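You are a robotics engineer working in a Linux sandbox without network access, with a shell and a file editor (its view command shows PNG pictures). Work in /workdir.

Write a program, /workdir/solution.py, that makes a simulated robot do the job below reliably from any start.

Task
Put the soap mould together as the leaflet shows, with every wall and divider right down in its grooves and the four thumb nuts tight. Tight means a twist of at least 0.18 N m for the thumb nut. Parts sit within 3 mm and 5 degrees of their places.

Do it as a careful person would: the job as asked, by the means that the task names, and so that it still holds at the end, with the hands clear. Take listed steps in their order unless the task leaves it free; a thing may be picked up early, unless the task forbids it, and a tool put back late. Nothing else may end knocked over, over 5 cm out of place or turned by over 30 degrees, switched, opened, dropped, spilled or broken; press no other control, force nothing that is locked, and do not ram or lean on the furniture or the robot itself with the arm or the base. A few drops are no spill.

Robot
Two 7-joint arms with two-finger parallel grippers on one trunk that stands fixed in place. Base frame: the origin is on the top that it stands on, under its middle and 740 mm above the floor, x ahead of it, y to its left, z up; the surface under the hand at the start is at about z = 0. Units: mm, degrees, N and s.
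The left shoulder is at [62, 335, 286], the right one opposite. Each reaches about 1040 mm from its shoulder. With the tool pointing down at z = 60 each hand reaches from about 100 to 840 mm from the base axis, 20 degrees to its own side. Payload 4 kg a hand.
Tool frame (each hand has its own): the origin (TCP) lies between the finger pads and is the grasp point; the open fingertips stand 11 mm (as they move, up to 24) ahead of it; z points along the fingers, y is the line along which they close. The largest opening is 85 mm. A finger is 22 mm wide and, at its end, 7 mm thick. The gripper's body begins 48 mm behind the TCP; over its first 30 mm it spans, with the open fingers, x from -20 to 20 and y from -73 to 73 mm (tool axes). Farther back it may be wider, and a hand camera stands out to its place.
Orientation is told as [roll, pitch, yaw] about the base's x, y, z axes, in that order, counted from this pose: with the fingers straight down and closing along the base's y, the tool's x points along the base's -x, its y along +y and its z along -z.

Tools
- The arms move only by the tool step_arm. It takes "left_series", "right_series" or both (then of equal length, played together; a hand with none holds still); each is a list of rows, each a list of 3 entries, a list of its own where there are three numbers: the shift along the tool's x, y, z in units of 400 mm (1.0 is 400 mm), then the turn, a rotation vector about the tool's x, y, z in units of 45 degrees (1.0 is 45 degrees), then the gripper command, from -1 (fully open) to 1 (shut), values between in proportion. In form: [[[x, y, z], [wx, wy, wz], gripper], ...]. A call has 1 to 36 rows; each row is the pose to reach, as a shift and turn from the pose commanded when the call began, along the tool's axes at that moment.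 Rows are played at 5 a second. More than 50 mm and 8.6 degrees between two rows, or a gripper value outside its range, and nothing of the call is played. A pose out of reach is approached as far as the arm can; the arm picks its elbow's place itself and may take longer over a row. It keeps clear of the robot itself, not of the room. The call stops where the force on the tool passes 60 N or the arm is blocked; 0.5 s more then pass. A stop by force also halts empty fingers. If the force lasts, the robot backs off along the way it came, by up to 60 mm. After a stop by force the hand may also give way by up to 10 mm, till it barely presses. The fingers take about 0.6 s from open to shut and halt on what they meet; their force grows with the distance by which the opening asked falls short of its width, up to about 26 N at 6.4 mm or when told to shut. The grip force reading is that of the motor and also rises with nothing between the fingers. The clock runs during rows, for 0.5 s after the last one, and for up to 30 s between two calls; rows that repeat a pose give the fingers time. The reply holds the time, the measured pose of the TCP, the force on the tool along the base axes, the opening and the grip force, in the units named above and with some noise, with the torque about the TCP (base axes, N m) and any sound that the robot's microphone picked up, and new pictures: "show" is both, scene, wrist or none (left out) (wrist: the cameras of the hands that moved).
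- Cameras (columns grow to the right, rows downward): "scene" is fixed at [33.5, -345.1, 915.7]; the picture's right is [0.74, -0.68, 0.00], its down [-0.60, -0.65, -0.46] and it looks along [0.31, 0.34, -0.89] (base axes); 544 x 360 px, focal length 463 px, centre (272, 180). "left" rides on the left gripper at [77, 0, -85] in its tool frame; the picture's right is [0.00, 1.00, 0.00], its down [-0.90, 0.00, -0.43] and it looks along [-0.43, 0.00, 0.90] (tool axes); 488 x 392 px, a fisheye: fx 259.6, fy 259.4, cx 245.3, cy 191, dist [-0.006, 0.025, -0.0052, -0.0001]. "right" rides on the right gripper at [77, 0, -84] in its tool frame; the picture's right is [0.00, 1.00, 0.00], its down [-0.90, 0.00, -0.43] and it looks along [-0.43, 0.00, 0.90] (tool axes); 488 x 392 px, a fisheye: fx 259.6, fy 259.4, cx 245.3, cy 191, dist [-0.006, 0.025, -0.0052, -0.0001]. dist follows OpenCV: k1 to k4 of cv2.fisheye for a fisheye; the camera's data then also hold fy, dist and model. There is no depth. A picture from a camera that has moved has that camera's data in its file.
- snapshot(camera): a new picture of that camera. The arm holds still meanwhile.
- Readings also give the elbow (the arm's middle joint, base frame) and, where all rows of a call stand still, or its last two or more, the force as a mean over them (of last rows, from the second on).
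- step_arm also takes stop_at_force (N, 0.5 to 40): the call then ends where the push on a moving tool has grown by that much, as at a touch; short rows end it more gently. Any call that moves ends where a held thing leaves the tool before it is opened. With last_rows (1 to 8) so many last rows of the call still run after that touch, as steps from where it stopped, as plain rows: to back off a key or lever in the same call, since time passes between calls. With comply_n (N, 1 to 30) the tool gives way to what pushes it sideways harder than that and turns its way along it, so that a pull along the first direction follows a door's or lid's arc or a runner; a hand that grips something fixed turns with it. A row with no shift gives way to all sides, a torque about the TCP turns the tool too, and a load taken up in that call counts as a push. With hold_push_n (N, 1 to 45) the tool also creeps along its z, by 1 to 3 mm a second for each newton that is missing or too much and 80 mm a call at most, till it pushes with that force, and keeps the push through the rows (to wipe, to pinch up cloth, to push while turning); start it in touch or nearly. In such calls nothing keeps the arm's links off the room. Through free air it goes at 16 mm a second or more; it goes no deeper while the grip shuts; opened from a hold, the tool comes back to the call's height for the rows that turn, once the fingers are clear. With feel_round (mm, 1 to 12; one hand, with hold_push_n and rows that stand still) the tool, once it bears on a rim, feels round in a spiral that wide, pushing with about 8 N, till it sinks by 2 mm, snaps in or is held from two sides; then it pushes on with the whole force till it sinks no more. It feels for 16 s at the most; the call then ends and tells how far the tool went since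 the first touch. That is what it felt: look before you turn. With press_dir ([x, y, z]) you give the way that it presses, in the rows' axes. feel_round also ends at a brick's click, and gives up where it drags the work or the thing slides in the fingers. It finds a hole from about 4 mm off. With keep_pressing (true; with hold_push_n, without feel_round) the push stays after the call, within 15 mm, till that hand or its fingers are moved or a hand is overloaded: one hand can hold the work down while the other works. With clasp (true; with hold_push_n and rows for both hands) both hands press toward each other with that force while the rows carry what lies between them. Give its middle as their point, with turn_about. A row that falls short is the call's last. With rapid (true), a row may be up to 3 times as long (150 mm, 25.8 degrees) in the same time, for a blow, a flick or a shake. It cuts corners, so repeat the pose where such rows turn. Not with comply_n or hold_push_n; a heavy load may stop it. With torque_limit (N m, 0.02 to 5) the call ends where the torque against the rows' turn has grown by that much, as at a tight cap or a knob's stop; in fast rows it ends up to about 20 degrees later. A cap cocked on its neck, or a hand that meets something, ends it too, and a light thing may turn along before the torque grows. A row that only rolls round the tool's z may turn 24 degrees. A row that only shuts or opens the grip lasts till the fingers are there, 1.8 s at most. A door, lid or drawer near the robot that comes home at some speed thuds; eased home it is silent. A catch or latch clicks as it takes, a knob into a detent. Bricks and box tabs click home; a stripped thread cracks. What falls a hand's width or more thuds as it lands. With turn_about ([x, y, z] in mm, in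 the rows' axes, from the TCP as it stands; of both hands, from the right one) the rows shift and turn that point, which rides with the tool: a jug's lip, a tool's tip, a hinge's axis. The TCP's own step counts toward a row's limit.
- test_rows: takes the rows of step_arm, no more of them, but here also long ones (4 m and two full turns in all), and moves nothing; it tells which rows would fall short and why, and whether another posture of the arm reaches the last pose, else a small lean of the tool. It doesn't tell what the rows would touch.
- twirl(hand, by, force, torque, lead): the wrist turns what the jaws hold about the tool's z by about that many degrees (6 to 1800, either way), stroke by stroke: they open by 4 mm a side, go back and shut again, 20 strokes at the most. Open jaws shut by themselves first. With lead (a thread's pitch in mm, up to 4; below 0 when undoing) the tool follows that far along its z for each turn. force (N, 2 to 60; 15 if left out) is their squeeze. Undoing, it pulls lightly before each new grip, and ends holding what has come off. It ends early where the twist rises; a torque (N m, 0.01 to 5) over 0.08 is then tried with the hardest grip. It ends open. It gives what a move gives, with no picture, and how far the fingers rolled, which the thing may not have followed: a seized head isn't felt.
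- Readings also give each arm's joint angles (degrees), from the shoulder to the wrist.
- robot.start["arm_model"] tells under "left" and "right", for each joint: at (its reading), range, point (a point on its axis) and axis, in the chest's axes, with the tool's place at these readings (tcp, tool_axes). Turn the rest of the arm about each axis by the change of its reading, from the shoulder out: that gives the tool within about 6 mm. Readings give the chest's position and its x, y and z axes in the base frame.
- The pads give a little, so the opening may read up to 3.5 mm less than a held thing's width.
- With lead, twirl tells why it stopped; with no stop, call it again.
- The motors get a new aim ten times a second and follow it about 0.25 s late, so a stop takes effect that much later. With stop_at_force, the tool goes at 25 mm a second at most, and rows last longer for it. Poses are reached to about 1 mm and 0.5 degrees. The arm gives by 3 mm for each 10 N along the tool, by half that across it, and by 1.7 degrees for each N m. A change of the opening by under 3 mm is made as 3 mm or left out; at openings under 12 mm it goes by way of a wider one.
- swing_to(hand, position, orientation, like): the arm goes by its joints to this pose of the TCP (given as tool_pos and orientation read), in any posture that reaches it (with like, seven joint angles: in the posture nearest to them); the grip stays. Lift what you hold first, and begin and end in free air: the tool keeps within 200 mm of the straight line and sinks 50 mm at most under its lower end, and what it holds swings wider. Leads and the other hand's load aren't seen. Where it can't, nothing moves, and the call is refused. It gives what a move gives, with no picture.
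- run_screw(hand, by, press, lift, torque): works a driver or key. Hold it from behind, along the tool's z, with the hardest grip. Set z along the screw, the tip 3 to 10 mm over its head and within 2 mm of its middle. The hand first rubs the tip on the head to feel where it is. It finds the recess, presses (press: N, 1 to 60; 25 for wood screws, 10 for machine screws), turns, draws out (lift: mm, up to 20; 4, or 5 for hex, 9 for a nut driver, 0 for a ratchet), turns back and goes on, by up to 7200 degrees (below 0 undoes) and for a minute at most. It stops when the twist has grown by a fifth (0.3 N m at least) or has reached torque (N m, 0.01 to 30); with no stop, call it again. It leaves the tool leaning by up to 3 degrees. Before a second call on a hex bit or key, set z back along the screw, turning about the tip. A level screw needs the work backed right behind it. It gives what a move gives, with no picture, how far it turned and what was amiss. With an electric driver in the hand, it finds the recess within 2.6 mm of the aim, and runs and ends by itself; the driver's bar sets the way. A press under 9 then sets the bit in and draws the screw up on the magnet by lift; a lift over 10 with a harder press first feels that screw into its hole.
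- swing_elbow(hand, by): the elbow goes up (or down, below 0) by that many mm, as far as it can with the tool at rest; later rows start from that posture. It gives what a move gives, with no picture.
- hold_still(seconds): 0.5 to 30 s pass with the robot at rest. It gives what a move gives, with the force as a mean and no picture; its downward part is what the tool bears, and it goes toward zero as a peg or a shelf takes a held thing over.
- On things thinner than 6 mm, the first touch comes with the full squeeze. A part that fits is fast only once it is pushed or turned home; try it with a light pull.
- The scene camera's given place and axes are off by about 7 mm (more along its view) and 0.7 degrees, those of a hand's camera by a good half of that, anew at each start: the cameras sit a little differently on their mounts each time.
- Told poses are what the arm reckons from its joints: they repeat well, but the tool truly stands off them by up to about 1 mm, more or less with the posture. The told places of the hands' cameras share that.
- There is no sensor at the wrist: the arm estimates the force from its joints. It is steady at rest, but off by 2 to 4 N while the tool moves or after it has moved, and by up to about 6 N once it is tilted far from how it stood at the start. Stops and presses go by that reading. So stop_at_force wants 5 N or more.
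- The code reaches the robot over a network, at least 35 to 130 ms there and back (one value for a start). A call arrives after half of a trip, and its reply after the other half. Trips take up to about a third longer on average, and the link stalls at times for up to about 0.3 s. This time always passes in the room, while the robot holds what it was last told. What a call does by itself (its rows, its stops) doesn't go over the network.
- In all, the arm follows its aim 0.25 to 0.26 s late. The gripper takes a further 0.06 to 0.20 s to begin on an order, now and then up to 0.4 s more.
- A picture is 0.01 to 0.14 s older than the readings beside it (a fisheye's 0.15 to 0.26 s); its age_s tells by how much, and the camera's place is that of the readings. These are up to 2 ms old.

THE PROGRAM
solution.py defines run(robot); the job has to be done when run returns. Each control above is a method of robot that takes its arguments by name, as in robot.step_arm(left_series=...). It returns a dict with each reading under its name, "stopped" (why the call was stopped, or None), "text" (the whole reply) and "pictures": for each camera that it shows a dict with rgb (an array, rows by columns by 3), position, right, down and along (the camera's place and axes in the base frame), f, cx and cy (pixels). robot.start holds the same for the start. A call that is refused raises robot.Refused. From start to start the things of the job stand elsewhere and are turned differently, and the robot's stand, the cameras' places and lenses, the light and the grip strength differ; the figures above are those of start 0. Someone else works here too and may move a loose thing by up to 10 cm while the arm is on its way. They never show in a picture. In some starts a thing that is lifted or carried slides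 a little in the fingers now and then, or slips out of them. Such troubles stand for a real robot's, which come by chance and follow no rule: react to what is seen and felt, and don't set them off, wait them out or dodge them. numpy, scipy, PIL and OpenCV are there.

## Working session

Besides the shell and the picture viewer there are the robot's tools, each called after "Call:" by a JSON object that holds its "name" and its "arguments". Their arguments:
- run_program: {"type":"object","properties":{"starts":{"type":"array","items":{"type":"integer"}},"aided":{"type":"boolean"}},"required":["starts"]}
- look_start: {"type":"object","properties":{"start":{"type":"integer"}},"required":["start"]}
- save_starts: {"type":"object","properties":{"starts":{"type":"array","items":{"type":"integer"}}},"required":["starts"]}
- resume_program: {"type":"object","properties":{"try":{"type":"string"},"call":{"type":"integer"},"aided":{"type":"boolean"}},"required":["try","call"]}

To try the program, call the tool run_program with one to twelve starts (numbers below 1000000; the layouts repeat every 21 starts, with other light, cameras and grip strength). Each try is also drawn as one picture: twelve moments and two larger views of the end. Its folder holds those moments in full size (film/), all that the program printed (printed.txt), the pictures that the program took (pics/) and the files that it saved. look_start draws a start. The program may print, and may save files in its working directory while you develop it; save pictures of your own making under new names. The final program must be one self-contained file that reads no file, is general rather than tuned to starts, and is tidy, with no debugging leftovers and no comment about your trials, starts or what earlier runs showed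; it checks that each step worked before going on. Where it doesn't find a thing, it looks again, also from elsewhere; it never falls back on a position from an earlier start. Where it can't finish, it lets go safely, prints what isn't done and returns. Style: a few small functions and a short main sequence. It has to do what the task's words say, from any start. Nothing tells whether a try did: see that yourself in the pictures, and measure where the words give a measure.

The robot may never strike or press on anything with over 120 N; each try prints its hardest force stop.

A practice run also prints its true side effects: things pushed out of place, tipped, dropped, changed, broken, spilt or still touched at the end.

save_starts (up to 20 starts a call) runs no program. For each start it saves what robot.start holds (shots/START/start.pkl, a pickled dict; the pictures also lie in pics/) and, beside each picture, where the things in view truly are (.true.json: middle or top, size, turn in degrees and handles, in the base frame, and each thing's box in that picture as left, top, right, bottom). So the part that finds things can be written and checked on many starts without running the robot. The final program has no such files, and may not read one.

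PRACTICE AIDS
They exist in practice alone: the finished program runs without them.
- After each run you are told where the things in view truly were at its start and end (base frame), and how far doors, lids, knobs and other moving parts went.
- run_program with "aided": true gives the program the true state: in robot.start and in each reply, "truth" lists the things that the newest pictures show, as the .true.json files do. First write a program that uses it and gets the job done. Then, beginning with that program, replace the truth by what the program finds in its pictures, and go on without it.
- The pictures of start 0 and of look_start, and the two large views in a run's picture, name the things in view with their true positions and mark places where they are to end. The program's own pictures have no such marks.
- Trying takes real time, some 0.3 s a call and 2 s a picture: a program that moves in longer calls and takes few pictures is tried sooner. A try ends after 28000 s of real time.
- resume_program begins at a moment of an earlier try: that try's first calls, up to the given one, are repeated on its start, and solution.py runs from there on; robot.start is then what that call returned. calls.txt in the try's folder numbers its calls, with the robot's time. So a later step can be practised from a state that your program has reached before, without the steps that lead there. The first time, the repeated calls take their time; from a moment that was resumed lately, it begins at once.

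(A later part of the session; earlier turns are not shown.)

View /workdir/v/t.png

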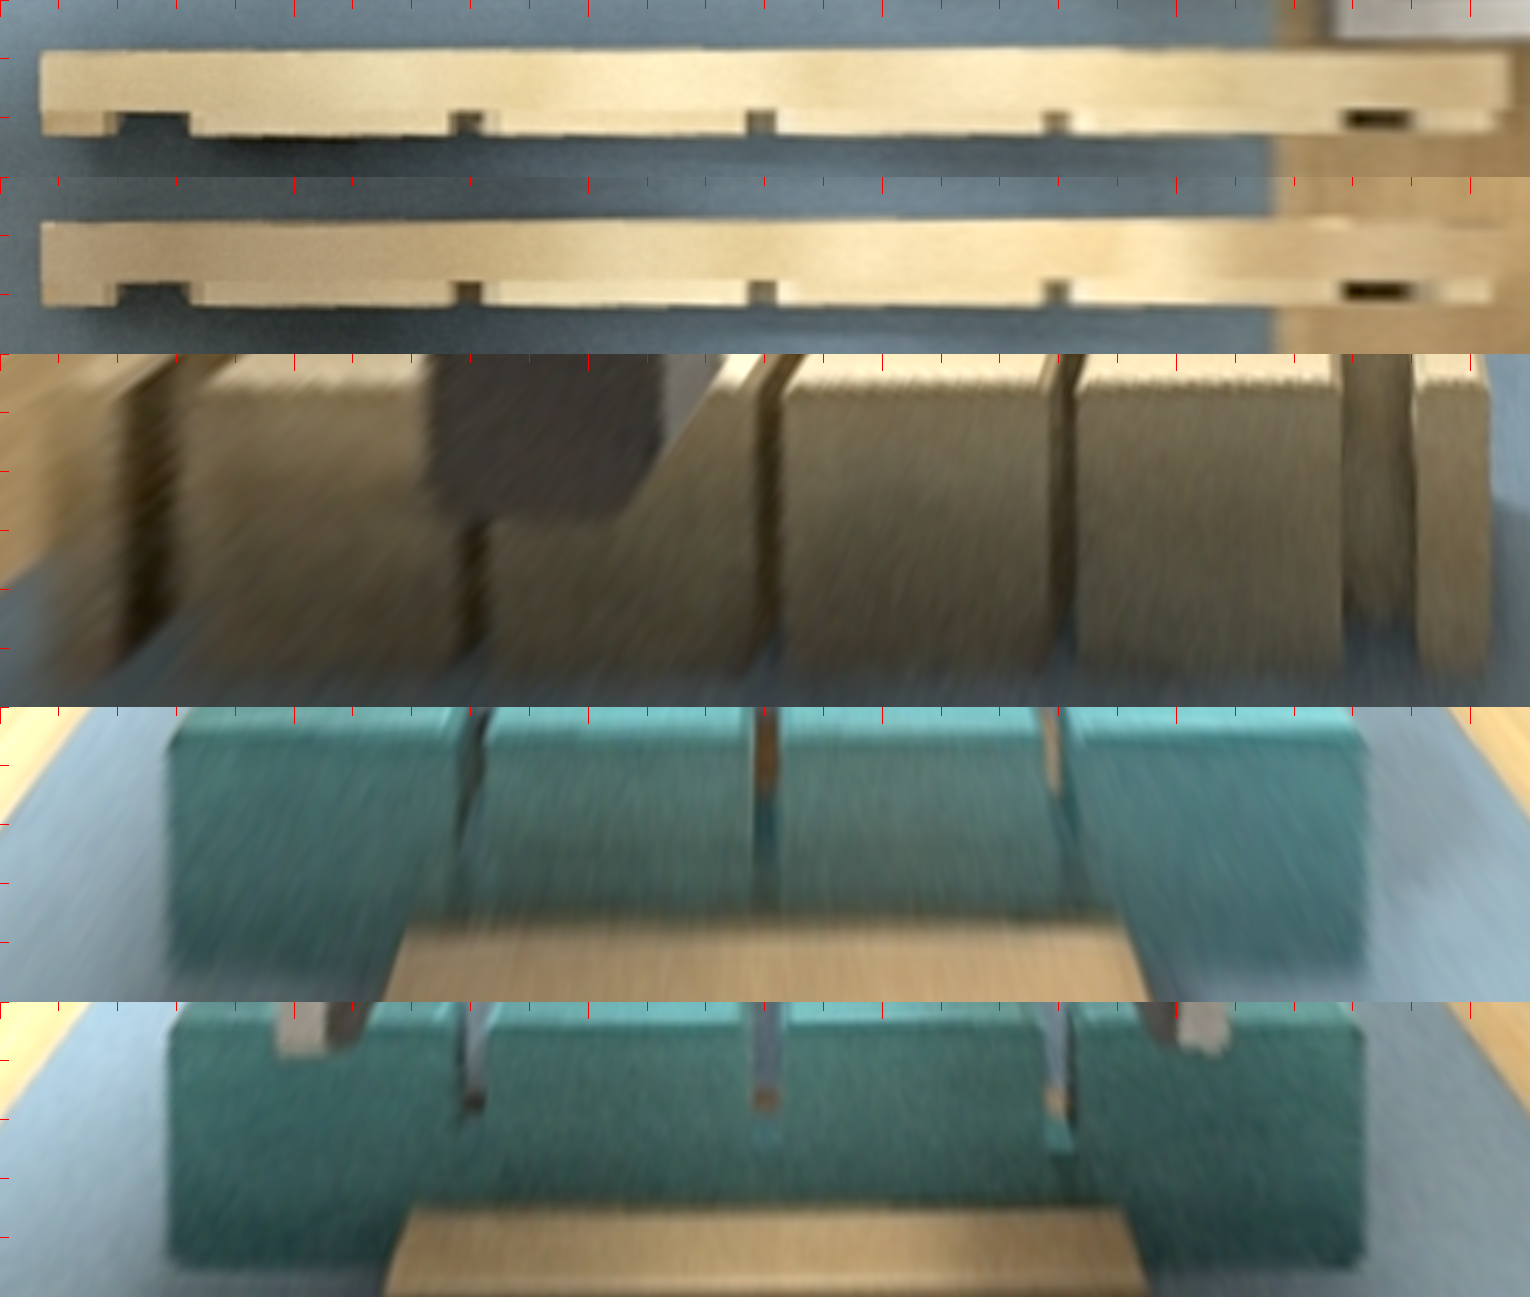

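```bash
cd /workdir; cat > dev/p1.py <<'E'
import numpy as np
import cv2
from scipy.spatial.transform import Rotation

DOWN = np.diag([-1.0, 1.0, -1.0])
BOARD_Z, LINER_Z = 9.0, 28.0


def frame(at=(0, 0, 0), yaw=0.0, axes=None):
    T = np.eye(4)
    T[:3, :3] = Rotation.from_euler("z", yaw, degrees=True).as_matrix() @ (np.eye(3) if axes is None else axes)
    T[:3, 3] = at
    return T


def twist(d):
    return frame(d[:3], axes=Rotation.from_rotvec(d[3:6], degrees=True).as_matrix())


def untwist(T):
    return np.r_[T[:3, 3], Rotation.from_matrix(T[:3, :3]).as_rotvec(degrees=True)]


def apply(T, points):
    return np.asarray(points, float) @ T[:3, :3].T + T[:3, 3]


def heading(T):
    return np.degrees(np.arctan2(T[1, 0], T[0, 0]))


def shifted(T, by):
    return frame(by) @ T


inv = np.linalg.inv


class Shape:
    def __init__(self, size):
        self.size = np.array(size, float)
        self.boxes = []
        self.points, self.dirs = np.zeros((0, 3)), np.zeros((0, 3))

    def line(self, a, b, gap=4.0, trim=1.5):
        a, b = np.array(a, float), np.array(b, float)
        length = np.linalg.norm(b - a)
        trim = min(trim, length / 3)
        n = max(2, round((length - 2 * trim) / gap))
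        along = trim + (np.arange(n) + 0.5) / n * (length - 2 * trim)
        self.points = np.r_[self.points, a + np.outer(along, (b - a) / length)]
        self.dirs = np.r_[self.dirs, np.tile((b - a) / length, (n, 1))]

    def outline(self, corners, z):
        for a, b in zip(corners, corners[1:] + corners[:1]):
            self.line([*a, z], [*b, z], 4.0 if np.hypot(*np.subtract(a, b)) > 30 else 1.0)

    def circle(self, x, y, z, radius, n):
        a = np.arange(n) * 2 * np.pi / n
        self.points = np.r_[self.points, np.c_[x + radius * np.cos(a), y + radius * np.sin(a), np.full(n, z)]]
        self.dirs = np.r_[self.dirs, np.c_[-np.sin(a), np.cos(a), np.zeros(n)]]


def rectangle(a, b):
    return [(-a, -b), (a, -b), (a, b), (-a, b)]


def wall_shape(size, grooves=()):
    s = Shape(size)
    a, b, c = s.size / 2
    corners = [(-a, b), (-a, -b), (a, -b), (a, b)]
    for x, w in sorted(grooves, reverse=True):
        corners += [(x + w / 2, b), (x + w / 2, b - 4), (x - w / 2, b - 4), (x - w / 2, b)]
    s.outline(corners, c)
    s.boxes = [((-a, -b, -c), (a, b - 4 * bool(grooves), c))]
    return s


def long_divider_shape():
    s = Shape((203, 4, 42))
    for lo, hi in ((-101.5, -52.4), (-47.6, -2.4), (2.4, 47.6), (52.4, 101.5)):
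        s.outline([(lo, -2), (hi, -2), (hi, 2), (lo, 2)], 20.3)
    s.boxes = [(-s.size / 2, s.size / 2)]
    return s


def bar_shape():
    s = wall_shape((216, 24, 12))
    for x in (-94, 94):
        s.circle(x, 0, 6, 4.0, 12)
    return s


def nut_shape():
    s = Shape((28, 28, 16))
    s.circle(0, 0, 8, 13.7, 36)
    s.circle(0, 0, 8, 3.3, 12)
    s.boxes = [((-9, -9, -8), (9, 9, 8))]
    return s


def base_shape():
    s = Shape((220, 270, 19))
    s.outline(rectangle(63.4, 97.4), 0)
    s.outline(rectangle(110, 135), 0)
    s.boxes = [((-110, -135, -19), (110, 135, -8))]
    return s


SHAPES = {
    "base": base_shape(),
    "long wall": wall_shape((246, 14, 50), [(-104, 12.8), (-50, 4.8), (0, 4.8), (50, 4.8), (104, 12.8)]),
    "end wall": wall_shape((135, 12, 50), [(0, 4.8)]),
    "long divider": long_divider_shape(),
    "short divider": wall_shape((135, 4, 42)),
    "clamp bar": bar_shape(),
    "thumb nut": nut_shape(),
}


class View:
    def __init__(self, picture, hand):
        self.data, self.hand = picture, hand
        self.rgb = picture["rgb"].astype(np.float32)
        u, _, vt = np.linalg.svd(np.array([picture[k] for k in ("right", "down", "along")], float).T)
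        self.told = frame(picture["position"], axes=u @ vt)
        self.tool, self.opening = hand.pose.copy(), hand.opening

    @property
    def pose(self):
        return self.told @ self.hand.mount

    def project(self, points, pose=None):
        pose = self.pose if pose is None else pose
        q = (points - pose[:3, 3]) @ pose[:3, :3]
        r = np.hypot(q[..., 0], q[..., 1]) + 1e-9
        angle = np.arctan2(r, q[..., 2])
        d = self.data
        gain = angle * np.polyval([*d["dist"][::-1], 1], angle ** 2) / r
        return np.stack([d["f"] * gain * q[..., 0] + d["cx"], d["fy"] * gain * q[..., 1] + d["cy"]], -1)

    def sample(self, uv, image=None):
        uv = uv.astype(np.float32)
        return cv2.remap(self.rgb if image is None else image, uv[..., 0], uv[..., 1], cv2.INTER_CUBIC)

    def in_sight(self, uv):
        u, v = uv[..., 0], uv[..., 1]
        inside = (u > 6) & (u < 481) & (v > 6) & (v < 385) & (np.hypot(u - 244, v - 196) < 275)
        return inside & ((v < 205) | ((np.abs(u - self.data["cx"]) < 1.8 * self.opening - 8 - 80 * (self.opening > 50)) & (v < 340)))

    def hidden(self, points, solids):
        out = np.zeros(len(points), bool)
        for shape, T in solids:
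            back = inv(T)
            eye = apply(back, self.pose[:3, 3])
            ray = apply(back, points) - eye + 1e-9
            for lo, hi in shape.boxes:
                t0, t1 = (np.add(lo, 0.3) - eye) / ray, (np.subtract(hi, 0.3) - eye) / ray
                near, far = np.minimum(t0, t1).max(1), np.maximum(t0, t1).min(1)
                out |= (near < far) & (near < 0.995) & (far > 0)
        return out

    def edges(self, points, dirs, reach):
        uv = self.project(points)
        t = self.project(points + 0.5 * dirs) - uv
        t /= np.linalg.norm(t, axis=1, keepdims=True) + 1e-9
        n = np.c_[-t[:, 1], t[:, 0]]
        steps = np.arange(-reach - 1, reach + 1.01, 0.25)
        line = uv[:, None] + n[:, None] * steps[None, :, None]
        profile = sum(self.sample(line + k * t[:, None]) for k in (-1.2, 0, 1.2)) / 3
        slope = np.linalg.norm(profile[:, 4:] - profile[:, :-4], axis=2)
        steps = steps[2:-2]
        peak = (slope[:, 1:-1] >= slope[:, 2:]) & (slope[:, 1:-1] >= slope[:, :-2])
        i = 1 + (peak * slope[:, 1:-1] * np.exp(-0.5 * (steps[1:-1] / reach) ** 2)).argmax(1)
        k = np.arange(len(points))
        a, b, c = slope[k, i - 1], slope[k, i], slope[k, i + 1]
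        offset = steps[i] + 0.25 * np.clip(0.5 * (a - c) / (a - 2 * b + c - 1e-9), -1, 1)
        return uv + n * offset[:, None], n, b * peak[k, i - 1]


def match(shape, T, view, reach, others=()):
    points = apply(T, shape.points)
    seen = view.in_sight(view.project(points)) & ~view.hidden(points, [(shape, T), *others])
    if not seen.any():
        return np.zeros((0, 3)), np.zeros((0, 2)), np.zeros((0, 2)), np.zeros(0)
    found, normal, strength = view.edges(points[seen], shape.dirs[seen] @ T[:3, :3].T, reach)
    return shape.points[seen], found, normal, np.clip((strength - 3) / 12, 0, 1)


def robust_solve(residuals, weights, spread, scale):
    x = np.zeros(len(spread))
    r0 = residuals(x)
    J = np.stack([(residuals(0.01 * e) - r0) / 0.01 for e in np.eye(len(x))], 1)
    prior = np.diag(1 / np.maximum(spread, 1e-5) ** 2)
    for _ in range(8):
        w = weights / (1 + ((r0 + J @ x) / scale) ** 2)
        x = -np.linalg.solve(J.T @ (J * w[:, None]) + prior, J.T @ (w * r0))
    return x, r0 + J @ x


FLAT = (20, 20, 0, 0, 0, 10)


def fit(shape, T, views, spread=FLAT, others=(), reaches=(5, 3, 2, 1.5)):
    for reach in reaches:
        found = [match(shape, T, v, reach, others) for v in views]
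        weights = np.concatenate([m[3] for m in found])
        if len(weights) < 8:
            return T, 0.0

        def residuals(x):
            moved = T @ twist(x)
            return np.concatenate([((v.project(apply(moved, p)) - q) * n).sum(1) for v, (p, q, n, _) in zip(views, found)])

        x, left = robust_solve(residuals, weights, np.array(spread, float), reach / 4)
        T = T @ twist(x)
    return T, float(np.mean(weights * (np.abs(left) < 0.8)))


class Hand:
    def __init__(self, robot, side):
        self.robot, self.side = robot, side
        self.mount = np.eye(4)
        self.grip, self.yaw = -1.0, 0.0
        self.sense = 1 if side == "left" else -1
        self.read(robot.start)

    def read(self, reply):
        turn = Rotation.from_euler("xyz", reply[self.side + "_orientation"], degrees=True).as_matrix()
        self.pose = frame(reply[self.side + "_tool_pos"], axes=turn @ DOWN)
        self.yaw += (heading(frame(axes=turn)) - self.yaw + 180) % 360 - 180
        self.force = np.array(reply[self.side + "_ft_force"])
        self.opening = reply[self.side + "_width"]
        self.reply = reply
        return reply

    def play(self, steps, **options):
        rows = [[list(d[:3] / 400), list(d[3:] / 45), self.grip] for d in steps]
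        return self.read(self.robot.step_arm(**{self.side + "_series": rows}, **options))

    def move(self, goal, step=40.0, **options):
        while True:
            d = untwist(inv(self.pose) @ goal)
            n = int(max(1, np.ceil(np.linalg.norm(d[:3]) / step), np.ceil(np.linalg.norm(d[3:]) / 8)))
            reply = self.play([d * (i + 1) / n for i in range(min(n, 36))], **options)
            if reply["stopped"] or n <= 36:
                return reply["stopped"]

    def settle(self, goal, tries=4):
        for _ in range(tries):
            d = untwist(inv(self.pose) @ goal)
            if np.linalg.norm(d[:3]) < 0.25 and np.linalg.norm(d[3:]) < 0.13:
                break
            self.play([d, d])

    def travel(self, goal, yaw, height):
        """Up to the height, across while turning to the yaw, and down to the goal."""
        if self.pose[2, 3] < height - 2:
            self.move(shifted(self.pose, (0, 0, height - self.pose[2, 3])))
        start, yaw0 = self.pose[:3, 3].copy(), self.yaw
        end = np.r_[goal[:2, 3], max(height, goal[2, 3])]
        legs = int(np.ceil(abs(yaw - yaw0) / 150))
        for i in range(1, legs):
            self.move(frame(start + (end - start) * i / legs, yaw0 + (yaw - yaw0) * i / legs, DOWN))
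        self.move(frame(end, axes=goal[:3, :3]))
        if end[2] > goal[2, 3] + 1:
            self.move(goal)

    def open_to(self, width):
        self.grip = float(np.clip(1 - 2 * width / 85, -1, 1))
        self.play([np.zeros(6)] * 3)

    def look(self):
        self.play([np.zeros(6)])
        return View(self.robot.snapshot(camera=self.side)["pictures"][self.side], self)


def calibrate(hand, views, base):
    shape = SHAPES["base"]
    for reach in (12, 8, 5, 3, 2, 1.5):
        found = [match(shape, base, v, reach) for v in views]

        def residuals(x):
            moved, mount = base @ twist([x[6], x[7], 0, 0, 0, x[8]]), hand.mount @ twist(x)
            return np.concatenate([((v.project(apply(moved, p), v.told @ mount) - q) * n).sum(1)
                                   for v, (p, q, n, _) in zip(views, found)])

        x, left = robust_solve(residuals, np.concatenate([m[3] for m in found]), np.array([5, 5, 5, 1, 1, 1, 20, 20, 10.0]), reach / 4)
        base, hand.mount = base @ twist([x[6], x[7], 0, 0, 0, x[8]]), hand.mount @ twist(x)
    return base, float(np.mean(np.abs(left) < 0.8))
E
cat > dev/t1.py <<'E'
import pickle,time
np.set_printoptions(suppress=True,linewidth=200,precision=2)
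LOG=[]
def truth_pose(t):
    yaw=t['yaw']+(90 if t['name'] in('clamp bar','mould base') else 0)
    if t['name']=='mould base': return frame([*t['centre'][:2],LINER_Z],(yaw+90)%180-90)
    return frame(t['centre'],yaw)
def show(T): return np.r_[T[:3,3],heading(T)].round(2)
def look(h,tag):
    h.play([np.zeros(6)])
    r=h.robot.snapshot(camera=h.side); v=View(r['pictures'][h.side],h); v.truth=r.get('truth')
    LOG.append(dict(tag=tag,pic=v.data,tool=v.tool,opening=v.opening,side=h.side,mount=h.mount.copy(),truth=v.truth,t=h.reply['t']))
    return v
def above(h,xy,z,yaw,ztop,lead=12):
    off=77-(z+85-ztop)*np.tan(np.radians(lead))
    T=frame([xy[0],xy[1],z],yaw,DOWN); return shifted(T,-T[:3,0]*off)
def state(h): return 'z=%.2f f=%s m=%s w=%.1f ff=%.1f'%(h.pose[2,3],h.force,h.reply[h.side+'_moment'],h.opening,h.reply[h.side+'_finger_force'])
def nearest(v,name,T):
    c=[truth_pose(t) for t in v.truth if t['name']==name]
    return min(c,key=lambda A:np.linalg.norm(A[:2,3]-T[:2,3]))
def transfer(h,name,T,slot,base,placed,pick_yaw,place_yaw,entry,gx=0,depth=5):
    s=SHAPES[name]; top=T[2,3]+s.size[2]/2
    h.grip=-1.
    h.travel(above(h,T[:2,3],125,pick_yaw,top),pick_yaw,160)
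    v=look(h,'pre '+name); T0=nearest(v,name,T)
    if np.linalg.norm(T0[:2,3]-T[:2,3])>2: print('MOVED',name,show(T),show(T0))
    T,q=fit(s,T0,[v]); print('--',name,show(T),'q %.2f'%q)
    yaw=pick_yaw+(heading(T)-pick_yaw+90)%180-90
    G=frame(apply(T,[gx,0,s.size[2]/2-depth]),yaw,DOWN)
    h.grip=1-2*(s.size[1]+14)/85
    h.move(shifted(G,(0,0,depth+34))); h.settle(shifted(G,(0,0,depth+34)))
    v=look(h,'hover '+name); T0=nearest(v,name,T)
    if np.linalg.norm(T0[:2,3]-T[:2,3])>2: print('MOVED2',name,show(T),show(T0))
    h.move(G,8,stop_at_force=12); h.settle(G); print(' at grasp',state(h))
    h.open_to(0); print(' shut',state(h),untwist(inv(G)@h.pose))
    held=inv(h.pose)@T
    h.move(shifted(h.pose,(0,0,20)),8)
    h.move(shifted(h.pose,(0,0,160-h.pose[2,3])))
    HS=(5,2,0,0,0,1)
    v=look(h,'held '+name); A,q=fit(s,h.pose@held,[v],HS); print(' lifted',state(h),'inhand',untwist(inv(h.pose@held)@A),'q %.2f'%q)
    held=inv(h.pose)@A
    P=base@slot@inv(held)
    rise=entry-(base@slot)[2,3]+s.size[2]/2
    h.travel(shifted(P,(0,0,rise+15)),place_yaw,160)
    for k in range(2):
        v=look(h,'over '+name); A,q=fit(s,h.pose@held,[v],HS); d=untwist(inv(h.pose@held)@A); held=inv(h.pose)@A
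        base,qb=fit(SHAPES['base'],base,[v],others=[(s,A)]+[(SHAPES[n],base@S) for n,S in placed])
        print(' over: inhand',d,'q %.2f'%q,'base',show(base),'q %.2f'%qb,'truth',[(t['centre'],t['yaw'],t['tilt']) for t in v.truth if t['name']==name and abs(t['centre'][2]-A[2,3])<20])
        P=base@slot@inv(held)
        h.move(shifted(P,(0,0,rise+3)),6); h.settle(shifted(P,(0,0,rise+3)))
    print(' settled',untwist(inv(shifted(P,(0,0,rise+3)))@h.pose),state(h))
    st=h.move(shifted(P,(0,0,-4)),1.5,stop_at_force=7)
    print(' down',st,'above seat %.2f'%(h.pose[2,3]-P[2,3]),untwist(inv(P)@h.pose),state(h))
    if h.pose[2,3]-P[2,3]>2.5:
        look(h,'stuck '+name)
        r=h.play([np.zeros(6)]*3,hold_push_n=10,feel_round=3); print(r['stopped'],[l for l in r['text'].split('\n') if not l.startswith(('left_','right_','chest'))],'above seat %.2f'%(h.pose[2,3]-P[2,3]),untwist(inv(P)@h.pose),state(h))
    h.open_to(s.size[1]+12)
    h.move(shifted(h.pose,(0,0,45)),10); h.grip=-1.
    h.move(shifted(h.pose,(0,0,30)))
    v=look(h,'placed '+name)
    placed.append((name,slot))
    base,qb=fit(SHAPES['base'],base,[v],others=[(SHAPES[n],base@S) for n,S in placed])
    A,q=fit(s,base@slot,[v],(5,5,5,0,3,3)); print(' placed',untwist(inv(base@slot)@A),'q %.2f'%q,'base',show(base),'q %.2f'%qb,'truth',[(t['centre'],t['yaw'],t['tilt']) for t in v.truth if t['name']==name])
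    return base
def run(robot):
  try:
    L,R=Hand(robot,'left'),Hand(robot,'right')
    tr=robot.start['truth']; get=lambda n:[truth_pose(t) for t in tr if t['name']==n]
    base=get('mould base')[0]
    park={L:frame([380,430,260],180,DOWN),R:frame([380,-300,260],-180,DOWN)}
    for h in (L,R):
        vs=[]
        for yaw,dx,dy,z in ((0,0,0,190),(90,50,0,150),(180,0,-70,150),(180,0,70,190)):
            h.travel(above(h,base[:2,3]+[dx,dy],z,h.sense*yaw,LINER_Z),h.sense*yaw,z); vs.append(look(h,'cal'))
        base,q=calibrate(h,vs,base); print(h.side,untwist(h.mount),show(base),q)
        h.travel(park[h],h.sense*180,260)
    placed=[]
    lw=sorted(get('long wall'),key=lambda T:T[1,3])
    for T,sx in zip(lw,(1,-1)):
        slot=frame([71*sx,0,17],90*sx)
        base=transfer(L,'long wall',T,slot,base,placed,180,180+((heading(slot)-heading(T)+180)%360-180),LINER_Z)
    L.travel(park[L],180,260)
    for T in get('end wall'):
        sy=1 if abs(heading(T))>90 else -1
        base=transfer(R,'end wall',T,frame([0,104*sy,17],180 if sy>0 else 0),base,placed,-180,-180,70)
    R.travel(park[R],-180,260)
    base=transfer(L,'long divider',get('long divider')[0],frame([0,0,21],-90),base,placed,180,90,70,depth=0)
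    sd=sorted(get('short divider'),key=lambda T:-T[1,3])
    base=transfer(L,'short divider',sd[0],frame([0,50,21],0),base,placed,180,180,70,gx=17,depth=0)
    L.travel(park[L],180,260)
    for T,y in zip(sd[1:],(0,-50)):
        base=transfer(R,'short divider',T,frame([0,y,21],0),base,placed,-180,-180,70,gx=17,depth=0)
    for T,y in zip(get('clamp bar'),(104,-104)):
        base=transfer(R,'clamp bar',T,frame([0,y,48],0),base,placed,-180,-180,97,depth=-11)
    R.travel(park[R],-180,260)
  finally:
    pickle.dump(LOG,open('log.pkl','wb'))
E
cat dev/p1.py dev/t1.py > solution.py
```

```text
(no output)
```

Call:
{"name": "run_program", "arguments": {"starts": [13], "aided": true}}

```text
start 13: the program ran to its end; ended at 590 s after 490 calls; force stops 0; side effects: none; picture: runs/007_start13/film.png
truly, at the start (base frame, mm): mould base middle [410.0, 140.0, 53.0], turned -90.0 degrees; long wall middle [380.0, 370.0, 34.0], turned 0.0 degrees; end wall middle [302.0, -150.0, 34.0], turned 180.0 degrees; clamp bar middle [360.0, -258.0, 25.0], turned -90.0 degrees; long wall middle [380.0, 316.0, 34.0], turned 0.0 degrees; end wall middle [458.0, -150.0, 34.0], turned 0.0 degrees; clamp bar middle [360.0, -312.0, 25.0], turned -90.0 degrees; long divider middle [380.0, 425.0, 30.0], turned 0.0 degrees; short divider middle [306.0, -205.0, 30.0], turned 0.0 degrees; short divider middle [454.0, -205.0, 30.0], turned 0.0 degrees; short divider middle [350.0, 480.0, 30.0], turned 0.0 degrees; thumb nut middle [238.0, 230.0, 17.0], turned -107.0 degrees; thumb nut middle [255.0, 180.0, 17.0], turned -90.0 degrees; thumb nut middle [255.0, 115.0, 17.0], turned -90.0 degrees; thumb nut middle [255.0, 50.0, 17.0], turned -90.0 degrees;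 mould board middle [380.0, 95.0, 11.0], turned -90.0 degrees
truly, at the end (base frame, mm): mould base middle [410.0, 139.0, 53.0], turned -90.0 degrees; long wall middle [339.0, 140.0, 46.0], turned -90.0 degrees; end wall middle [411.0, 243.0, 46.0], turned 179.0 degrees; clamp bar middle [411.0, 243.0, 77.0], turned -91.0 degrees; long wall middle [481.0, 138.0, 46.0], turned 90.0 degrees; end wall middle [409.0, 35.0, 46.0], turned 0.0 degrees; clamp bar middle [408.0, 35.0, 77.0], turned -90.0 degrees; long divider middle [410.0, 139.0, 48.0], turned -90.0 degrees; short divider middle [410.0, 139.0, 48.0], turned 0.0 degrees; short divider middle [409.0, 89.0, 48.0], turned -1.0 degrees; short divider middle [363.0, 425.0, 30.0], turned 0.0 degrees; thumb nut middle [238.0, 230.0, 17.0], turned -107.0 degrees; thumb nut middle [255.0, 180.0, 17.0], turned -90.0 degrees; thumb nut middle [255.0, 115.0, 17.0], turned -90.0 degrees; thumb nut middle [255.0, 50.0, 17.0], turned -90.0 degrees; blue t-shirt middle [161.0, 672.0, 37.0], its own corners (two of the hem, then the upper outer ends) [[143.0, 630.0, 8.0], [148.0, 696.0, 7.0], [143.0, 763.0, 7.0], [204.0, 617.0, 7.0]], the middle of its top edge [171.0, 711.0, 42.0], 20% lying open
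n row 3 (right hand): it sank and bears again, or is held from two sides; the commanded pose is now the measured one ['t: 529.0', "right joints allow a turn about the tool's z of: [130.0, -250.0]", 'the right tool went since the first touch: [-3.5, -0.2, -26.0]', 'stopped in row 3 (right hand): it sank and bears again, or is held from two sides; the commanded pose is now the measured one'] above seat 1.90 [-3.03 -0.26 -1.9  -0.    0.8   0.5 ] z=94.70 f=[ 0.  -1.4  0. ] m=[0.2, -0.31, -0.01] w=24.0 ff=33.9
 placed [ 0.91  0.2   2.22 -0.   -0.07 -0.53] q 0.83 base [410.58 139.81  28.    -0.42] q 0.95 truth [([411.0, 243.0, 77.0], -91.0, 0), ([360.0, -312.0, 25.0], -90.0, 0)]
-- clamp bar [ 356.94 -311.49   25.     -0.16] q 0.87
MOVED2 clamp bar [ 356.94 -311.49   25.     -0.16] [ 360. -312.   25.    0.]
 at grasp z=42.10 f=[-0.9 -0.5 -0.7] m=[0.09, -0.29, 0.01] w=38.0 ff=0.1
 shut z=42.00 f=[-0.8 -0.9 -0.5] m=[0.12, -0.27, -0.01] w=24.0 ff=33.9 [ 0.36 -0.09  0.    0.1  -0.   -0.06]
 lifted z=160.20 f=[-0.3  0.4 -2. ] m=[0.04, -0.15, -0.02] w=24.0 ff=34.4 inhand [ 1.6   0.51  0.   -0.   -0.   -0.16] q 0.78
 over: inhand [-0.06 -0.32  0.   -0.   -0.    0.15] q 0.76 base [410.78 143.3   28.    -0.42] q 0.73 truth [([411.0, 34.0, 119.0], -90.0, 0)]
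 over: inhand [-0.    0.03  0.   -0.   -0.    0.05] q 0.77 base [410.62 140.31  28.    -0.45] q 0.80 truth [([412.0, 40.0, 106.0], -91.0, 0)]
 settled [ 0.59  0.59  0.3  -0.1  -0.1   0.17] z=122.70 f=[-0.9 -0.3 -1.1] m=[-0.04, -0.29, 0.0] w=24.0 ff=34.0
 down stopped in row 7 (right hand): the force on the tool changed by as much as was asked; the commanded pose now lies on the row's line, as far along as the tool got above seat 26.90 [  0.59   0.35 -26.9   -0.1    0.     0.27] z=119.90 f=[-0.4 -1.1  0.2] m=[0.27, -0.47, -0.08] w=24.0 ff=33.9
stopped in row 3 (right hand): it sank and bears again, or is held from two sides; the commanded pose is now the measured one ['t: 580.3', "right joints allow a turn about the tool's z of: [180.0, -270.0]", 'the right tool went since the first touch: [-3.9, -0.7, -26.0]', 'stopped in row 3 (right hand): it sank and bears again, or is held from two sides; the commanded pose is now the measured one'] above seat 0.90 [-3.31  1.12 -0.9  -0.   -0.2  -0.23] z=93.90 f=[-0.7 -0.4 -1. ] m=[0.15, -0.2, 0.03] w=24.0 ff=34.5
 placed [-0.2  -1.04  1.48  0.    0.46  0.16] q 0.77 base [410.54 140.39  28.    -0.48] q 0.98 truth [([411.0, 243.0, 77.0], -91.0, 0), ([408.0, 35.0, 77.0], -90.0, 0)]
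```

```bash
cd /workdir; cat runs/007_start13/printed.txt
```

```text
left [-1.92  1.   -6.63  0.03 -0.34 -0.05] [409.99 139.84  28.    -0.07] 0.9992418498862775
right [-2.26  4.38  0.5  -0.41 -0.4  -0.17] [411.16 140.42  28.    -0.04] 0.9969064191802011
-- long wall [380.14 315.98  34.    -0.18] q 0.90
 at grasp z=53.10 f=[0.1 1.2 1.1] m=[-0.15, -0.03, 0.15] w=27.6 ff=0.2
 shut z=53.30 f=[1.1 0.8 0.6] m=[-0.04, 0.16, 0.12] w=14.0 ff=34.3 [ 0.16  0.18  0.7   0.2  -0.   -0.08]
 lifted z=159.70 f=[ 0.4  0.9 -2. ] m=[-0.17, 0.02, -0.08] w=14.0 ff=33.7 inhand [-0.49 -0.21 -0.   -0.   -0.   -0.06] q 0.96
 over: inhand [ 0.43 -0.24  0.    0.   -0.    0.03] q 0.84 base [410.6  139.61  28.     0.05] q 0.72 truth [([482.0, 141.0, 69.0], 90.0, 1)]
 over: inhand [-0.19  0.11 -0.   -0.   -0.    0.  ] q 0.85 base [410.46 139.59  28.    -0.  ] q 0.68 truth [([481.0, 140.0, 56.0], 90.0, 0)]
 settled [ 0.   -0.01  0.2  -0.    0.3   0.3 ] z=75.10 f=[ 0.7  2.3 -1.8] m=[-0.38, 0.0, 0.03] w=14.0 ff=33.4
 down stopped in row 10 (left hand): the force on the tool changed by as much as was asked; the commanded pose now lies on the row's line, as far along as the tool got above seat 1.00 [-0.1   0.09 -1.    0.1  -0.2   0.2 ] z=65.30 f=[-0.4  1.   0.7] m=[0.03, 0.01, 0.12] w=14.0 ff=34.2
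 placed [-0.07  0.14  0.15 -0.    0.96 -0.05] q 0.81 base [410.28 139.39  28.    -0.04] q 0.86 truth [([380.0, 370.0, 34.0], 0.0, 0), ([481.0, 140.0, 46.0], 90.0, 0)]
-- long wall [380.45 370.01  34.    -0.16] q 0.90
 at grasp z=54.00 f=[ 0.3  1.4 -0.5] m=[-0.27, -0.08, -0.01] w=28.4 ff=0.1
 shut z=54.00 f=[0.8 1.5 0.2] m=[-0.3, -0.21, -0.05] w=14.0 ff=34.2 [ 0.15 -0.09  0.    0.1  -0.1  -0.16]
 lifted z=159.80 f=[ 0.3  2.  -2.1] m=[-0.37, 0.04, -0.08] w=14.0 ff=34.2 inhand [-0.77 -0.18  0.   -0.   -0.    0.12] q 0.98
 over: inhand [ 0.35  0.14  0.   -0.   -0.   -0.07] q 0.90 base [410.26 140.09  28.    -0.05] q 0.65 truth [([340.0, 140.0, 69.0], -90.0, 0)]
 over: inhand [ 0.3  -0.39 -0.    0.    0.    0.05] q 0.61 base [410.02 140.16  28.    -0.1 ] q 0.65 truth [([340.0, 140.0, 46.0], -90.0, 0), ([481.0, 140.0, 46.0], 90.0, 0)]
 settled [-0.08  0.05 -0.4   0.1   0.2  -0.04] z=76.40 f=[ 1.2 -0.6 -1.9] m=[-0.43, -0.04, -0.02] w=14.0 ff=34.2
 down stopped in row 4 (left hand): the force on the tool changed by as much as was asked; the commanded pose now lies on the row's line, as far along as the tool got above seat 10.60 [  0.1    0.13 -10.6   -0.    -0.1   -0.14] z=75.60 f=[ 0.9  0.7 -0.8] m=[-0.34, 0.04, -0.06] w=14.0 ff=33.3
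None ['t: 138.6', "left joints allow a turn about the tool's z of: [190.0, -300.0]", 'the left tool went since the first touch: [-2.4, 0.7, -0.4]'] above seat 10.30 [ -0.29   2.73 -10.3    1.61  -0.38   1.36] z=75.30 f=[2.5 3.6 7.6] m=[-0.35, 0.15, 0.52] w=14.4 ff=33.5
 placed [ 0.2   0.14  2.59  0.    0.45 -0.23] q 0.91 base [409.39 140.68  28.    -0.4 ] q 0.82 truth [([338.0, 141.0, 46.0], -91.0, 0), ([481.0, 140.0, 46.0], 90.0, 0)]
-- end wall [ 303.7  -149.89   34.    179.86] q 1.00
 at grasp z=54.20 f=[ 0.  -0.3 -1.6] m=[-0.04, -0.13, -0.07] w=26.4 ff=0.1
 shut z=54.20 f=[ 0.  -0.5 -1.8] m=[-0.05, -0.12, -0.06] w=12.0 ff=33.8 [-0.4  -0.29 -0.2  -0.1  -0.3  -0.04]
 lifted z=158.80 f=[ 0.5  0.  -0.5] m=[0.17, -0.07, 0.03] w=12.0 ff=33.6 inhand [ 0.65 -0.47  0.    0.    0.   -0.1 ] q 0.85
 over: inhand [-0.03 -0.08  0.    0.    0.    0.  ] q 0.85 base [410.55 140.81  28.    -0.37] q 0.74 truth [([409.0, 244.0, 111.0], 180.0, 0)]
 over: inhand [ 0.24 -0.12  0.    0.    0.   -0.05] q 0.86 base [410.43 140.81  28.    -0.34] q 0.62 truth [([410.0, 245.0, 99.0], 179.0, 0)]
 settled [-0.5   0.13 -0.8   0.2   0.1  -0.05] z=119.00 f=[ 1.3  0.6 -1.5] m=[-0.04, 0.02, -0.09] w=12.0 ff=33.5
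 down stopped in row 4 (right hand): the force on the tool changed by as much as was asked; the commanded pose now lies on the row's line, as far along as the tool got above seat 0.80 [-0.5   0.23 -0.8   0.   -0.    0.05] z=66.00 f=[ 0.8 -0.2  0.1] m=[0.16, -0.03, 0.04] w=12.0 ff=34.3
 placed [-0.85  0.13  2.15  0.    0.53  0.02] q 0.99 base [410.4  140.69  28.    -0.31] q 0.70 truth [([410.0, 244.0, 46.0], 180.0, 0), ([458.0, -150.0, 34.0], 0.0, 0)]
-- end wall [ 458.82 -149.52   34.     -0.2 ] q 0.85
 at grasp z=53.70 f=[ 0.5 -0.3 -0.7] m=[0.16, -0.05, -0.07] w=26.4 ff=0.0
 shut z=53.70 f=[ 0.4 -0.6 -0.4] m=[0.14, -0.05, -0.08] w=12.0 ff=33.8 [ 0.18 -0.02  0.3   0.    0.    0.3 ]
 lifted z=160.60 f=[-0.5 -0.3 -2.4] m=[0.09, -0.23, -0.03] w=12.0 ff=33.4 inhand [ 0.13  0.38  0.   -0.   -0.   -0.31] q 0.83
 over: inhand [ 0.1  -0.06  0.   -0.   -0.   -0.06] q 0.75 base [410.32 141.32  28.    -0.38] q 0.63 truth [([409.0, 37.0, 110.0], 0.0, 0)]
 over: inhand [-0.38  0.16  0.   -0.   -0.   -0.04] q 0.83 base [410.34 141.44  28.    -0.36] q 0.60 truth [([408.0, 37.0, 98.0], 0.0, 0)]
 settled [-0.01  0.18 -0.2  -0.   -0.    0.25] z=117.90 f=[-0.5 -0.2 -0.4] m=[0.04, -0.18, -0.01] w=12.0 ff=34.1
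 down stopped in row 4 (right hand): the force on the tool changed by as much as was asked; the commanded pose now lies on the row's line, as far along as the tool got above seat 1.10 [-0.11  0.58 -1.1  -0.   -0.   -0.15] z=65.80 f=[ 0.7 -0.8  0. ] m=[0.15, 0.02, 0.04] w=12.0 ff=33.7
 placed [ 0.48 -0.62  2.76 -0.    1.18  0.33] q 1.00 base [410.54 141.45  28.    -0.36] q 0.80 truth [([410.0, 244.0, 46.0], 180.0, 0), ([409.0, 36.0, 46.0], 0.0, 0)]
-- long divider [380.41 425.27  30.    -0.16] q 0.94
 at grasp z=51.30 f=[0.6 2.1 0.6] m=[-0.24, -0.06, -0.03] w=18.4 ff=0.0
 shut z=51.30 f=[1.3 1.4 0.8] m=[-0.23, 0.05, 0.0] w=4.0 ff=30.2 [ 0.19 -0.23 -0.3   0.    0.    0.04]
 lifted z=160.10 f=[ 1.   2.4 -1.3] m=[-0.3, -0.05, 0.01] w=4.0 ff=30.1 inhand [-0.55  0.4   0.   -0.   -0.   -0.17] q 0.82
 over: inhand [-0.01 -0.49  0.    0.   -0.    0.21] q 1.00 base [409.26 140.99  28.    -0.36] q 0.90 truth [([410.0, 142.0, 106.0], -90.0, 0)]
 over: inhand [-0.01  0.28  0.   -0.   -0.   -0.07] q 0.95 base [409.42 140.61  28.    -0.37] q 0.86 truth [([410.0, 141.0, 94.0], -91.0, 0)]
 settled [ 0.84 -0.25 -0.3   0.1   0.2   0.42] z=115.60 f=[ 0.9  1.9 -0.9] m=[-0.35, 0.3, 0.09] w=4.0 ff=30.3
 down stopped in row 33 (left hand): the force on the tool changed by as much as was asked; the commanded pose now lies on the row's line, as far along as the tool got above seat -0.80 [ 0.14  0.05  0.8  -0.    0.   -0.18] z=69.50 f=[-0.6  1.  -0.1] m=[-0.14, -0.13, 0.11] w=4.0 ff=30.5
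 placed [ 1.03 -0.15  0.68 -0.   -0.3   0.03] q 1.00 base [409.17 140.91  28.    -0.37] q 0.89 truth [([409.0, 140.0, 48.0], -90.0, 0)]
-- short divider [348.77 480.24  30.     0.  ] q 0.97
 at grasp z=51.30 f=[-0.1  1.9  0. ] m=[-0.25, -0.06, -0.11] w=18.4 ff=0.0
 shut z=51.30 f=[0.1 1.9 0.1] m=[-0.27, -0.06, -0.12] w=4.0 ff=30.4 [-0.57  0.34 -0.3   0.3   0.1  -0.1 ]
 lifted z=160.50 f=[-0.2  1.6 -2.5] m=[-0.27, 0.04, -0.07] w=4.0 ff=30.5 inhand [ 0.34 -0.24 -0.    0.    0.    0.24] q 0.83
 over: inhand [-0.11  0.26 -0.   -0.    0.    0.03] q 0.21 base [409.12 140.36  28.    -0.39] q 0.92 truth []
 over: inhand [-0.84  0.72 -0.   -0.    0.    0.35] q 0.38 base [409.3  140.2   28.    -0.37] q 0.89 truth []
 settled [-0.26 -0.17  0.1   0.   -0.   -0.08] z=115.20 f=[-0.8  1.9 -0.3] m=[-0.38, -0.08, -0.05] w=0.0 ff=25.4
 down None above seat -4.30 [ 0.14  0.14  4.3   0.   -0.   -0.08] z=66.00 f=[-1.2  1.8  0.7] m=[-0.32, -0.25, 0.07] w=0.0 ff=25.1
 placed [ 2.59  0.02  6.94  0.   -1.75 -0.35] q 0.44 base [409.47 140.26  28.    -0.36] q 0.91 truth [([306.0, -205.0, 30.0], 0.0, 0), ([454.0, -205.0, 30.0], 0.0, 0), ([363.0, 425.0, 30.0], 0.0, 0)]
-- short divider [ 307.17 -204.85   30.     -0.05] q 1.00
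 at grasp z=51.10 f=[-0.2 -0.4 -1.4] m=[0.13, -0.18, -0.02] w=18.0 ff=0.1
 shut z=51.10 f=[-0.2 -0.5 -1.4] m=[0.12, -0.19, -0.02] w=4.0 ff=30.3 [ 0.03 -0.16 -0.1   0.    0.    0.25]
 lifted z=159.90 f=[ 0.6  0.3 -0.9] m=[-0.04, -0.09, 0.01] w=4.0 ff=29.5 inhand [-1.85  0.79  0.   -0.   -0.    0.07] q 0.45
 over: inhand [ 0.14 -0.54  0.    0.   -0.   -0.36] q 0.73 base [410.64 141.05  28.    -0.32] q 0.95 truth [([410.0, 140.0, 106.0], -1.0, 3)]
 over: inhand [ 1.11 -0.4   0.    0.   -0.    0.65] q 0.36 base [410.49 141.02  28.    -0.35] q 0.95 truth [([411.0, 141.0, 94.0], 0.0, 3)]
 settled [ 0.07 -0.18  0.   -0.1  -0.1   0.14] z=115.10 f=[ 0.1 -0.8 -1.1] m=[0.1, -0.26, -0.01] w=4.0 ff=30.2
 down stopped in row 32 (right hand): the force on the tool changed by as much as was asked; the commanded pose now lies on the row's line, as far along as the tool got above seat 5.30 [ 0.48  0.01 -5.3   0.3  -0.1   0.14] z=75.40 f=[-0.1  0.6  0.4] m=[-0.07, -0.1, 0.0] w=4.0 ff=30.0
stopped in row 3 (right hand): it sank and bears again, or is held from two sides; the commanded pose is now the measured one ['t: 417.0', "right joints allow a turn about the tool's z of: [150.0, -260.0]", 'the right tool went since the first touch: [1.0, -1.7, -6.2]', 'stopped in row 3 (right hand): it sank and bears again, or is held from two sides; the commanded pose is now the measured one'] above seat -1.50 [ 1.31  1.9   1.5   0.19 -2.9  -0.55] z=68.60 f=[-2.  -0.5 -0.3] m=[0.16, -0.34, 0.06] w=4.0 ff=29.7
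 placed [ 2.95 -0.05  4.36 -0.   -3.36 -0.01] q 0.97 base [410.92 140.    28.    -0.42] q 0.95 truth [([410.0, 139.0, 48.0], 0.0, 0), ([454.0, -205.0, 30.0], 0.0, 0), ([363.0, 425.0, 30.0], 0.0, 0)]
-- short divider [ 453.34 -204.76   30.      0.02] q 0.97
 at grasp z=51.10 f=[-1.  -0.5 -1.4] m=[0.18, -0.3, 0.0] w=17.6 ff=0.0
 shut z=51.10 f=[-1.  -0.4 -1.2] m=[0.18, -0.3, -0.01] w=4.0 ff=29.7 [ 0.06 -0.05 -0.1   0.    0.4  -0.28]
 lifted z=159.30 f=[-0.1 -0.9  0.1] m=[0.17, -0.24, -0.09] w=4.0 ff=29.8 inhand [-0.7   0.62  0.   -0.   -0.   -0.83] q 0.72
 over: inhand [-0.01 -0.21  0.   -0.   -0.    0.52] q 0.90 base [410.71 140.06  28.    -0.41] q 0.93 truth [([412.0, 89.0, 107.0], 1.0, 0)]
 over: inhand [-0.02 -0.08  0.   -0.   -0.    0.3 ] q 0.96 base [410.58 140.27  28.    -0.51] q 0.94 truth [([411.0, 89.0, 94.0], 0.0, 0)]
 settled [-1.14 -0.06 -0.21  0.    0.1  -0.01] z=115.30 f=[ 0.2 -0.7 -1.4] m=[0.32, -0.2, -0.1] w=4.0 ff=30.4
 down stopped in row 6 (right hand): the force on the tool changed by as much as was asked; the commanded pose now lies on the row's line, as far along as the tool got above seat 41.40 [ -0.25  -0.27 -41.4   -0.     0.5    0.19] z=111.50 f=[ 0.3 -0.5  0. ] m=[0.09, -0.14, 0.01] w=4.0 ff=29.7
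stopped in row 3 (right hand): it sank and bears again, or is held from two sides; the commanded pose is now the measured one ['t: 476.6', "right joints allow a turn about the tool's z of: [170.0, -270.0]", 'the right tool went since the first touch: [-1.7, -1.7, -4.1]', 'stopped in row 3 (right hand): it sank and bears again, or is held from two sides; the commanded pose is now the measured one'] above seat -1.10 [-2.14  1.44  1.09  1.3  -0.7   0.4 ] z=69.00 f=[0.2 0.7 0.1] m=[0.19, -0.19, 0.05] w=4.0 ff=30.4
 placed [ 4.69 -0.81  8.17 -0.   -5.66 -0.15] q 1.00 base [410.79 140.31  28.    -0.45] q 0.94 truth [([410.0, 139.0, 48.0], 0.0, 1), ([409.0, 89.0, 48.0], -1.0, 1), ([363.0, 425.0, 30.0], 0.0, 0)]
-- clamp bar [ 356.87 -257.31   25.     -0.02] q 0.82
MOVED2 clamp bar [ 356.87 -257.31   25.     -0.02] [ 360. -258.   25.    0.]
 at grasp z=41.70 f=[-0.4 -1.1 -1.7] m=[0.17, -0.18, 0.15] w=38.0 ff=0.1
 shut z=41.80 f=[ 0.1 -0.9 -1.2] m=[0.16, -0.13, 0.11] w=24.0 ff=34.3 [ 0.43 -0.31  0.2   0.1   0.    0.18]
 lifted z=159.80 f=[-0.3 -0.6 -0.8] m=[0.17, -0.19, -0.02] w=24.0 ff=34.1 inhand [ 1.59  0.56  0.   -0.   -0.   -0.13] q 0.84
 over: inhand [-0.51 -0.07  0.   -0.   -0.   -0.01] q 0.79 base [410.67 139.56  28.    -0.4 ] q 0.76 truth [([413.0, 244.0, 118.0], -91.0, 0)]
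 over: inhand [ 0.09 -0.08 -0.    0.    0.   -0.08] q 0.75 base [410.78 139.52  28.    -0.43] q 0.70 truth [([414.0, 243.0, 105.0], -90.0, 0)]
 settled [ 0.77 -0.49  0.2  -0.2   0.2  -0.39] z=122.60 f=[-0.3 -1.1 -0.3] m=[0.17, -0.19, -0.1] w=24.0 ff=34.0
 down stopped in row 7 (right hand): the force on the tool changed by as much as was asked; the commanded pose now lies on the row's line, as far along as the tool got above seat 28.00 [  0.57  -0.33 -28.    -0.2    0.2   -0.39] z=120.80 f=[-1.  -1.3  0.8] m=[0.16, -0.23, 0.03] w=24.0 ff=34.0
stopped in row 3 (right hand): it sank and bears again, or is held from two sides; the commanded pose is now the measured one ['t: 529.0', "right joints allow a turn about the tool's z of: [130.0, -250.0]", 'the right tool went since the first touch: [-3.5, -0.2, -26.0]', 'stopped in row 3 (right hand): it sank and bears again, or is held from two sides; the commanded pose is now the measured one'] above seat 1.90 [-3.03 -0.26 -1.9  -0.    0.8   0.5 ] z=94.70 f=[ 0.  -1.4  0. ] m=[0.2, -0.31, -0.01] w=24.0 ff=33.9
 placed [ 0.91  0.2   2.22 -0.   -0.07 -0.53] q 0.83 base [410.58 139.81  28.    -0.42] q 0.95 truth [([411.0, 243.0, 77.0], -91.0, 0), ([360.0, -312.0, 25.0], -90.0, 0)]
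-- clamp bar [ 356.94 -311.49   25.     -0.16] q 0.87
MOVED2 clamp bar [ 356.94 -311.49   25.     -0.16] [ 360. -312.   25.    0.]
 at grasp z=42.10 f=[-0.9 -0.5 -0.7] m=[0.09, -0.29, 0.01] w=38.0 ff=0.1
 shut z=42.00 f=[-0.8 -0.9 -0.5] m=[0.12, -0.27, -0.01] w=24.0 ff=33.9 [ 0.36 -0.09  0.    0.1  -0.   -0.06]
 lifted z=160.20 f=[-0.3  0.4 -2. ] m=[0.04, -0.15, -0.02] w=24.0 ff=34.4 inhand [ 1.6   0.51  0.   -0.   -0.   -0.16] q 0.78
 over: inhand [-0.06 -0.32  0.   -0.   -0.    0.15] q 0.76 base [410.78 143.3   28.    -0.42] q 0.73 truth [([411.0, 34.0, 119.0], -90.0, 0)]
 over: inhand [-0.    0.03  0.   -0.   -0.    0.05] q 0.77 base [410.62 140.31  28.    -0.45] q 0.80 truth [([412.0, 40.0, 106.0], -91.0, 0)]
 settled [ 0.59  0.59  0.3  -0.1  -0.1   0.17] z=122.70 f=[-0.9 -0.3 -1.1] m=[-0.04, -0.29, 0.0] w=24.0 ff=34.0
 down stopped in row 7 (right hand): the force on the tool changed by as much as was asked; the commanded pose now lies on the row's line, as far along as the tool got above seat 26.90 [  0.59   0.35 -26.9   -0.1    0.     0.27] z=119.90 f=[-0.4 -1.1  0.2] m=[0.27, -0.47, -0.08] w=24.0 ff=33.9
stopped in row 3 (right hand): it sank and bears again, or is held from two sides; the commanded pose is now the measured one ['t: 580.3', "right joints allow a turn about the tool's z of: [180.0, -270.0]", 'the right tool went since the first touch: [-3.9, -0.7, -26.0]', 'stopped in row 3 (right hand): it sank and bears again, or is held from two sides; the commanded pose is now the measured one'] above seat 0.90 [-3.31  1.12 -0.9  -0.   -0.2  -0.23] z=93.90 f=[-0.7 -0.4 -1. ] m=[0.15, -0.2, 0.03] w=24.0 ff=34.5
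 placed [-0.2  -1.04  1.48  0.    0.46  0.16] q 0.77 base [410.54 140.39  28.    -0.48] q 0.98 truth [([411.0, 243.0, 77.0], -91.0, 0), ([408.0, 35.0, 77.0], -90.0, 0)]
```

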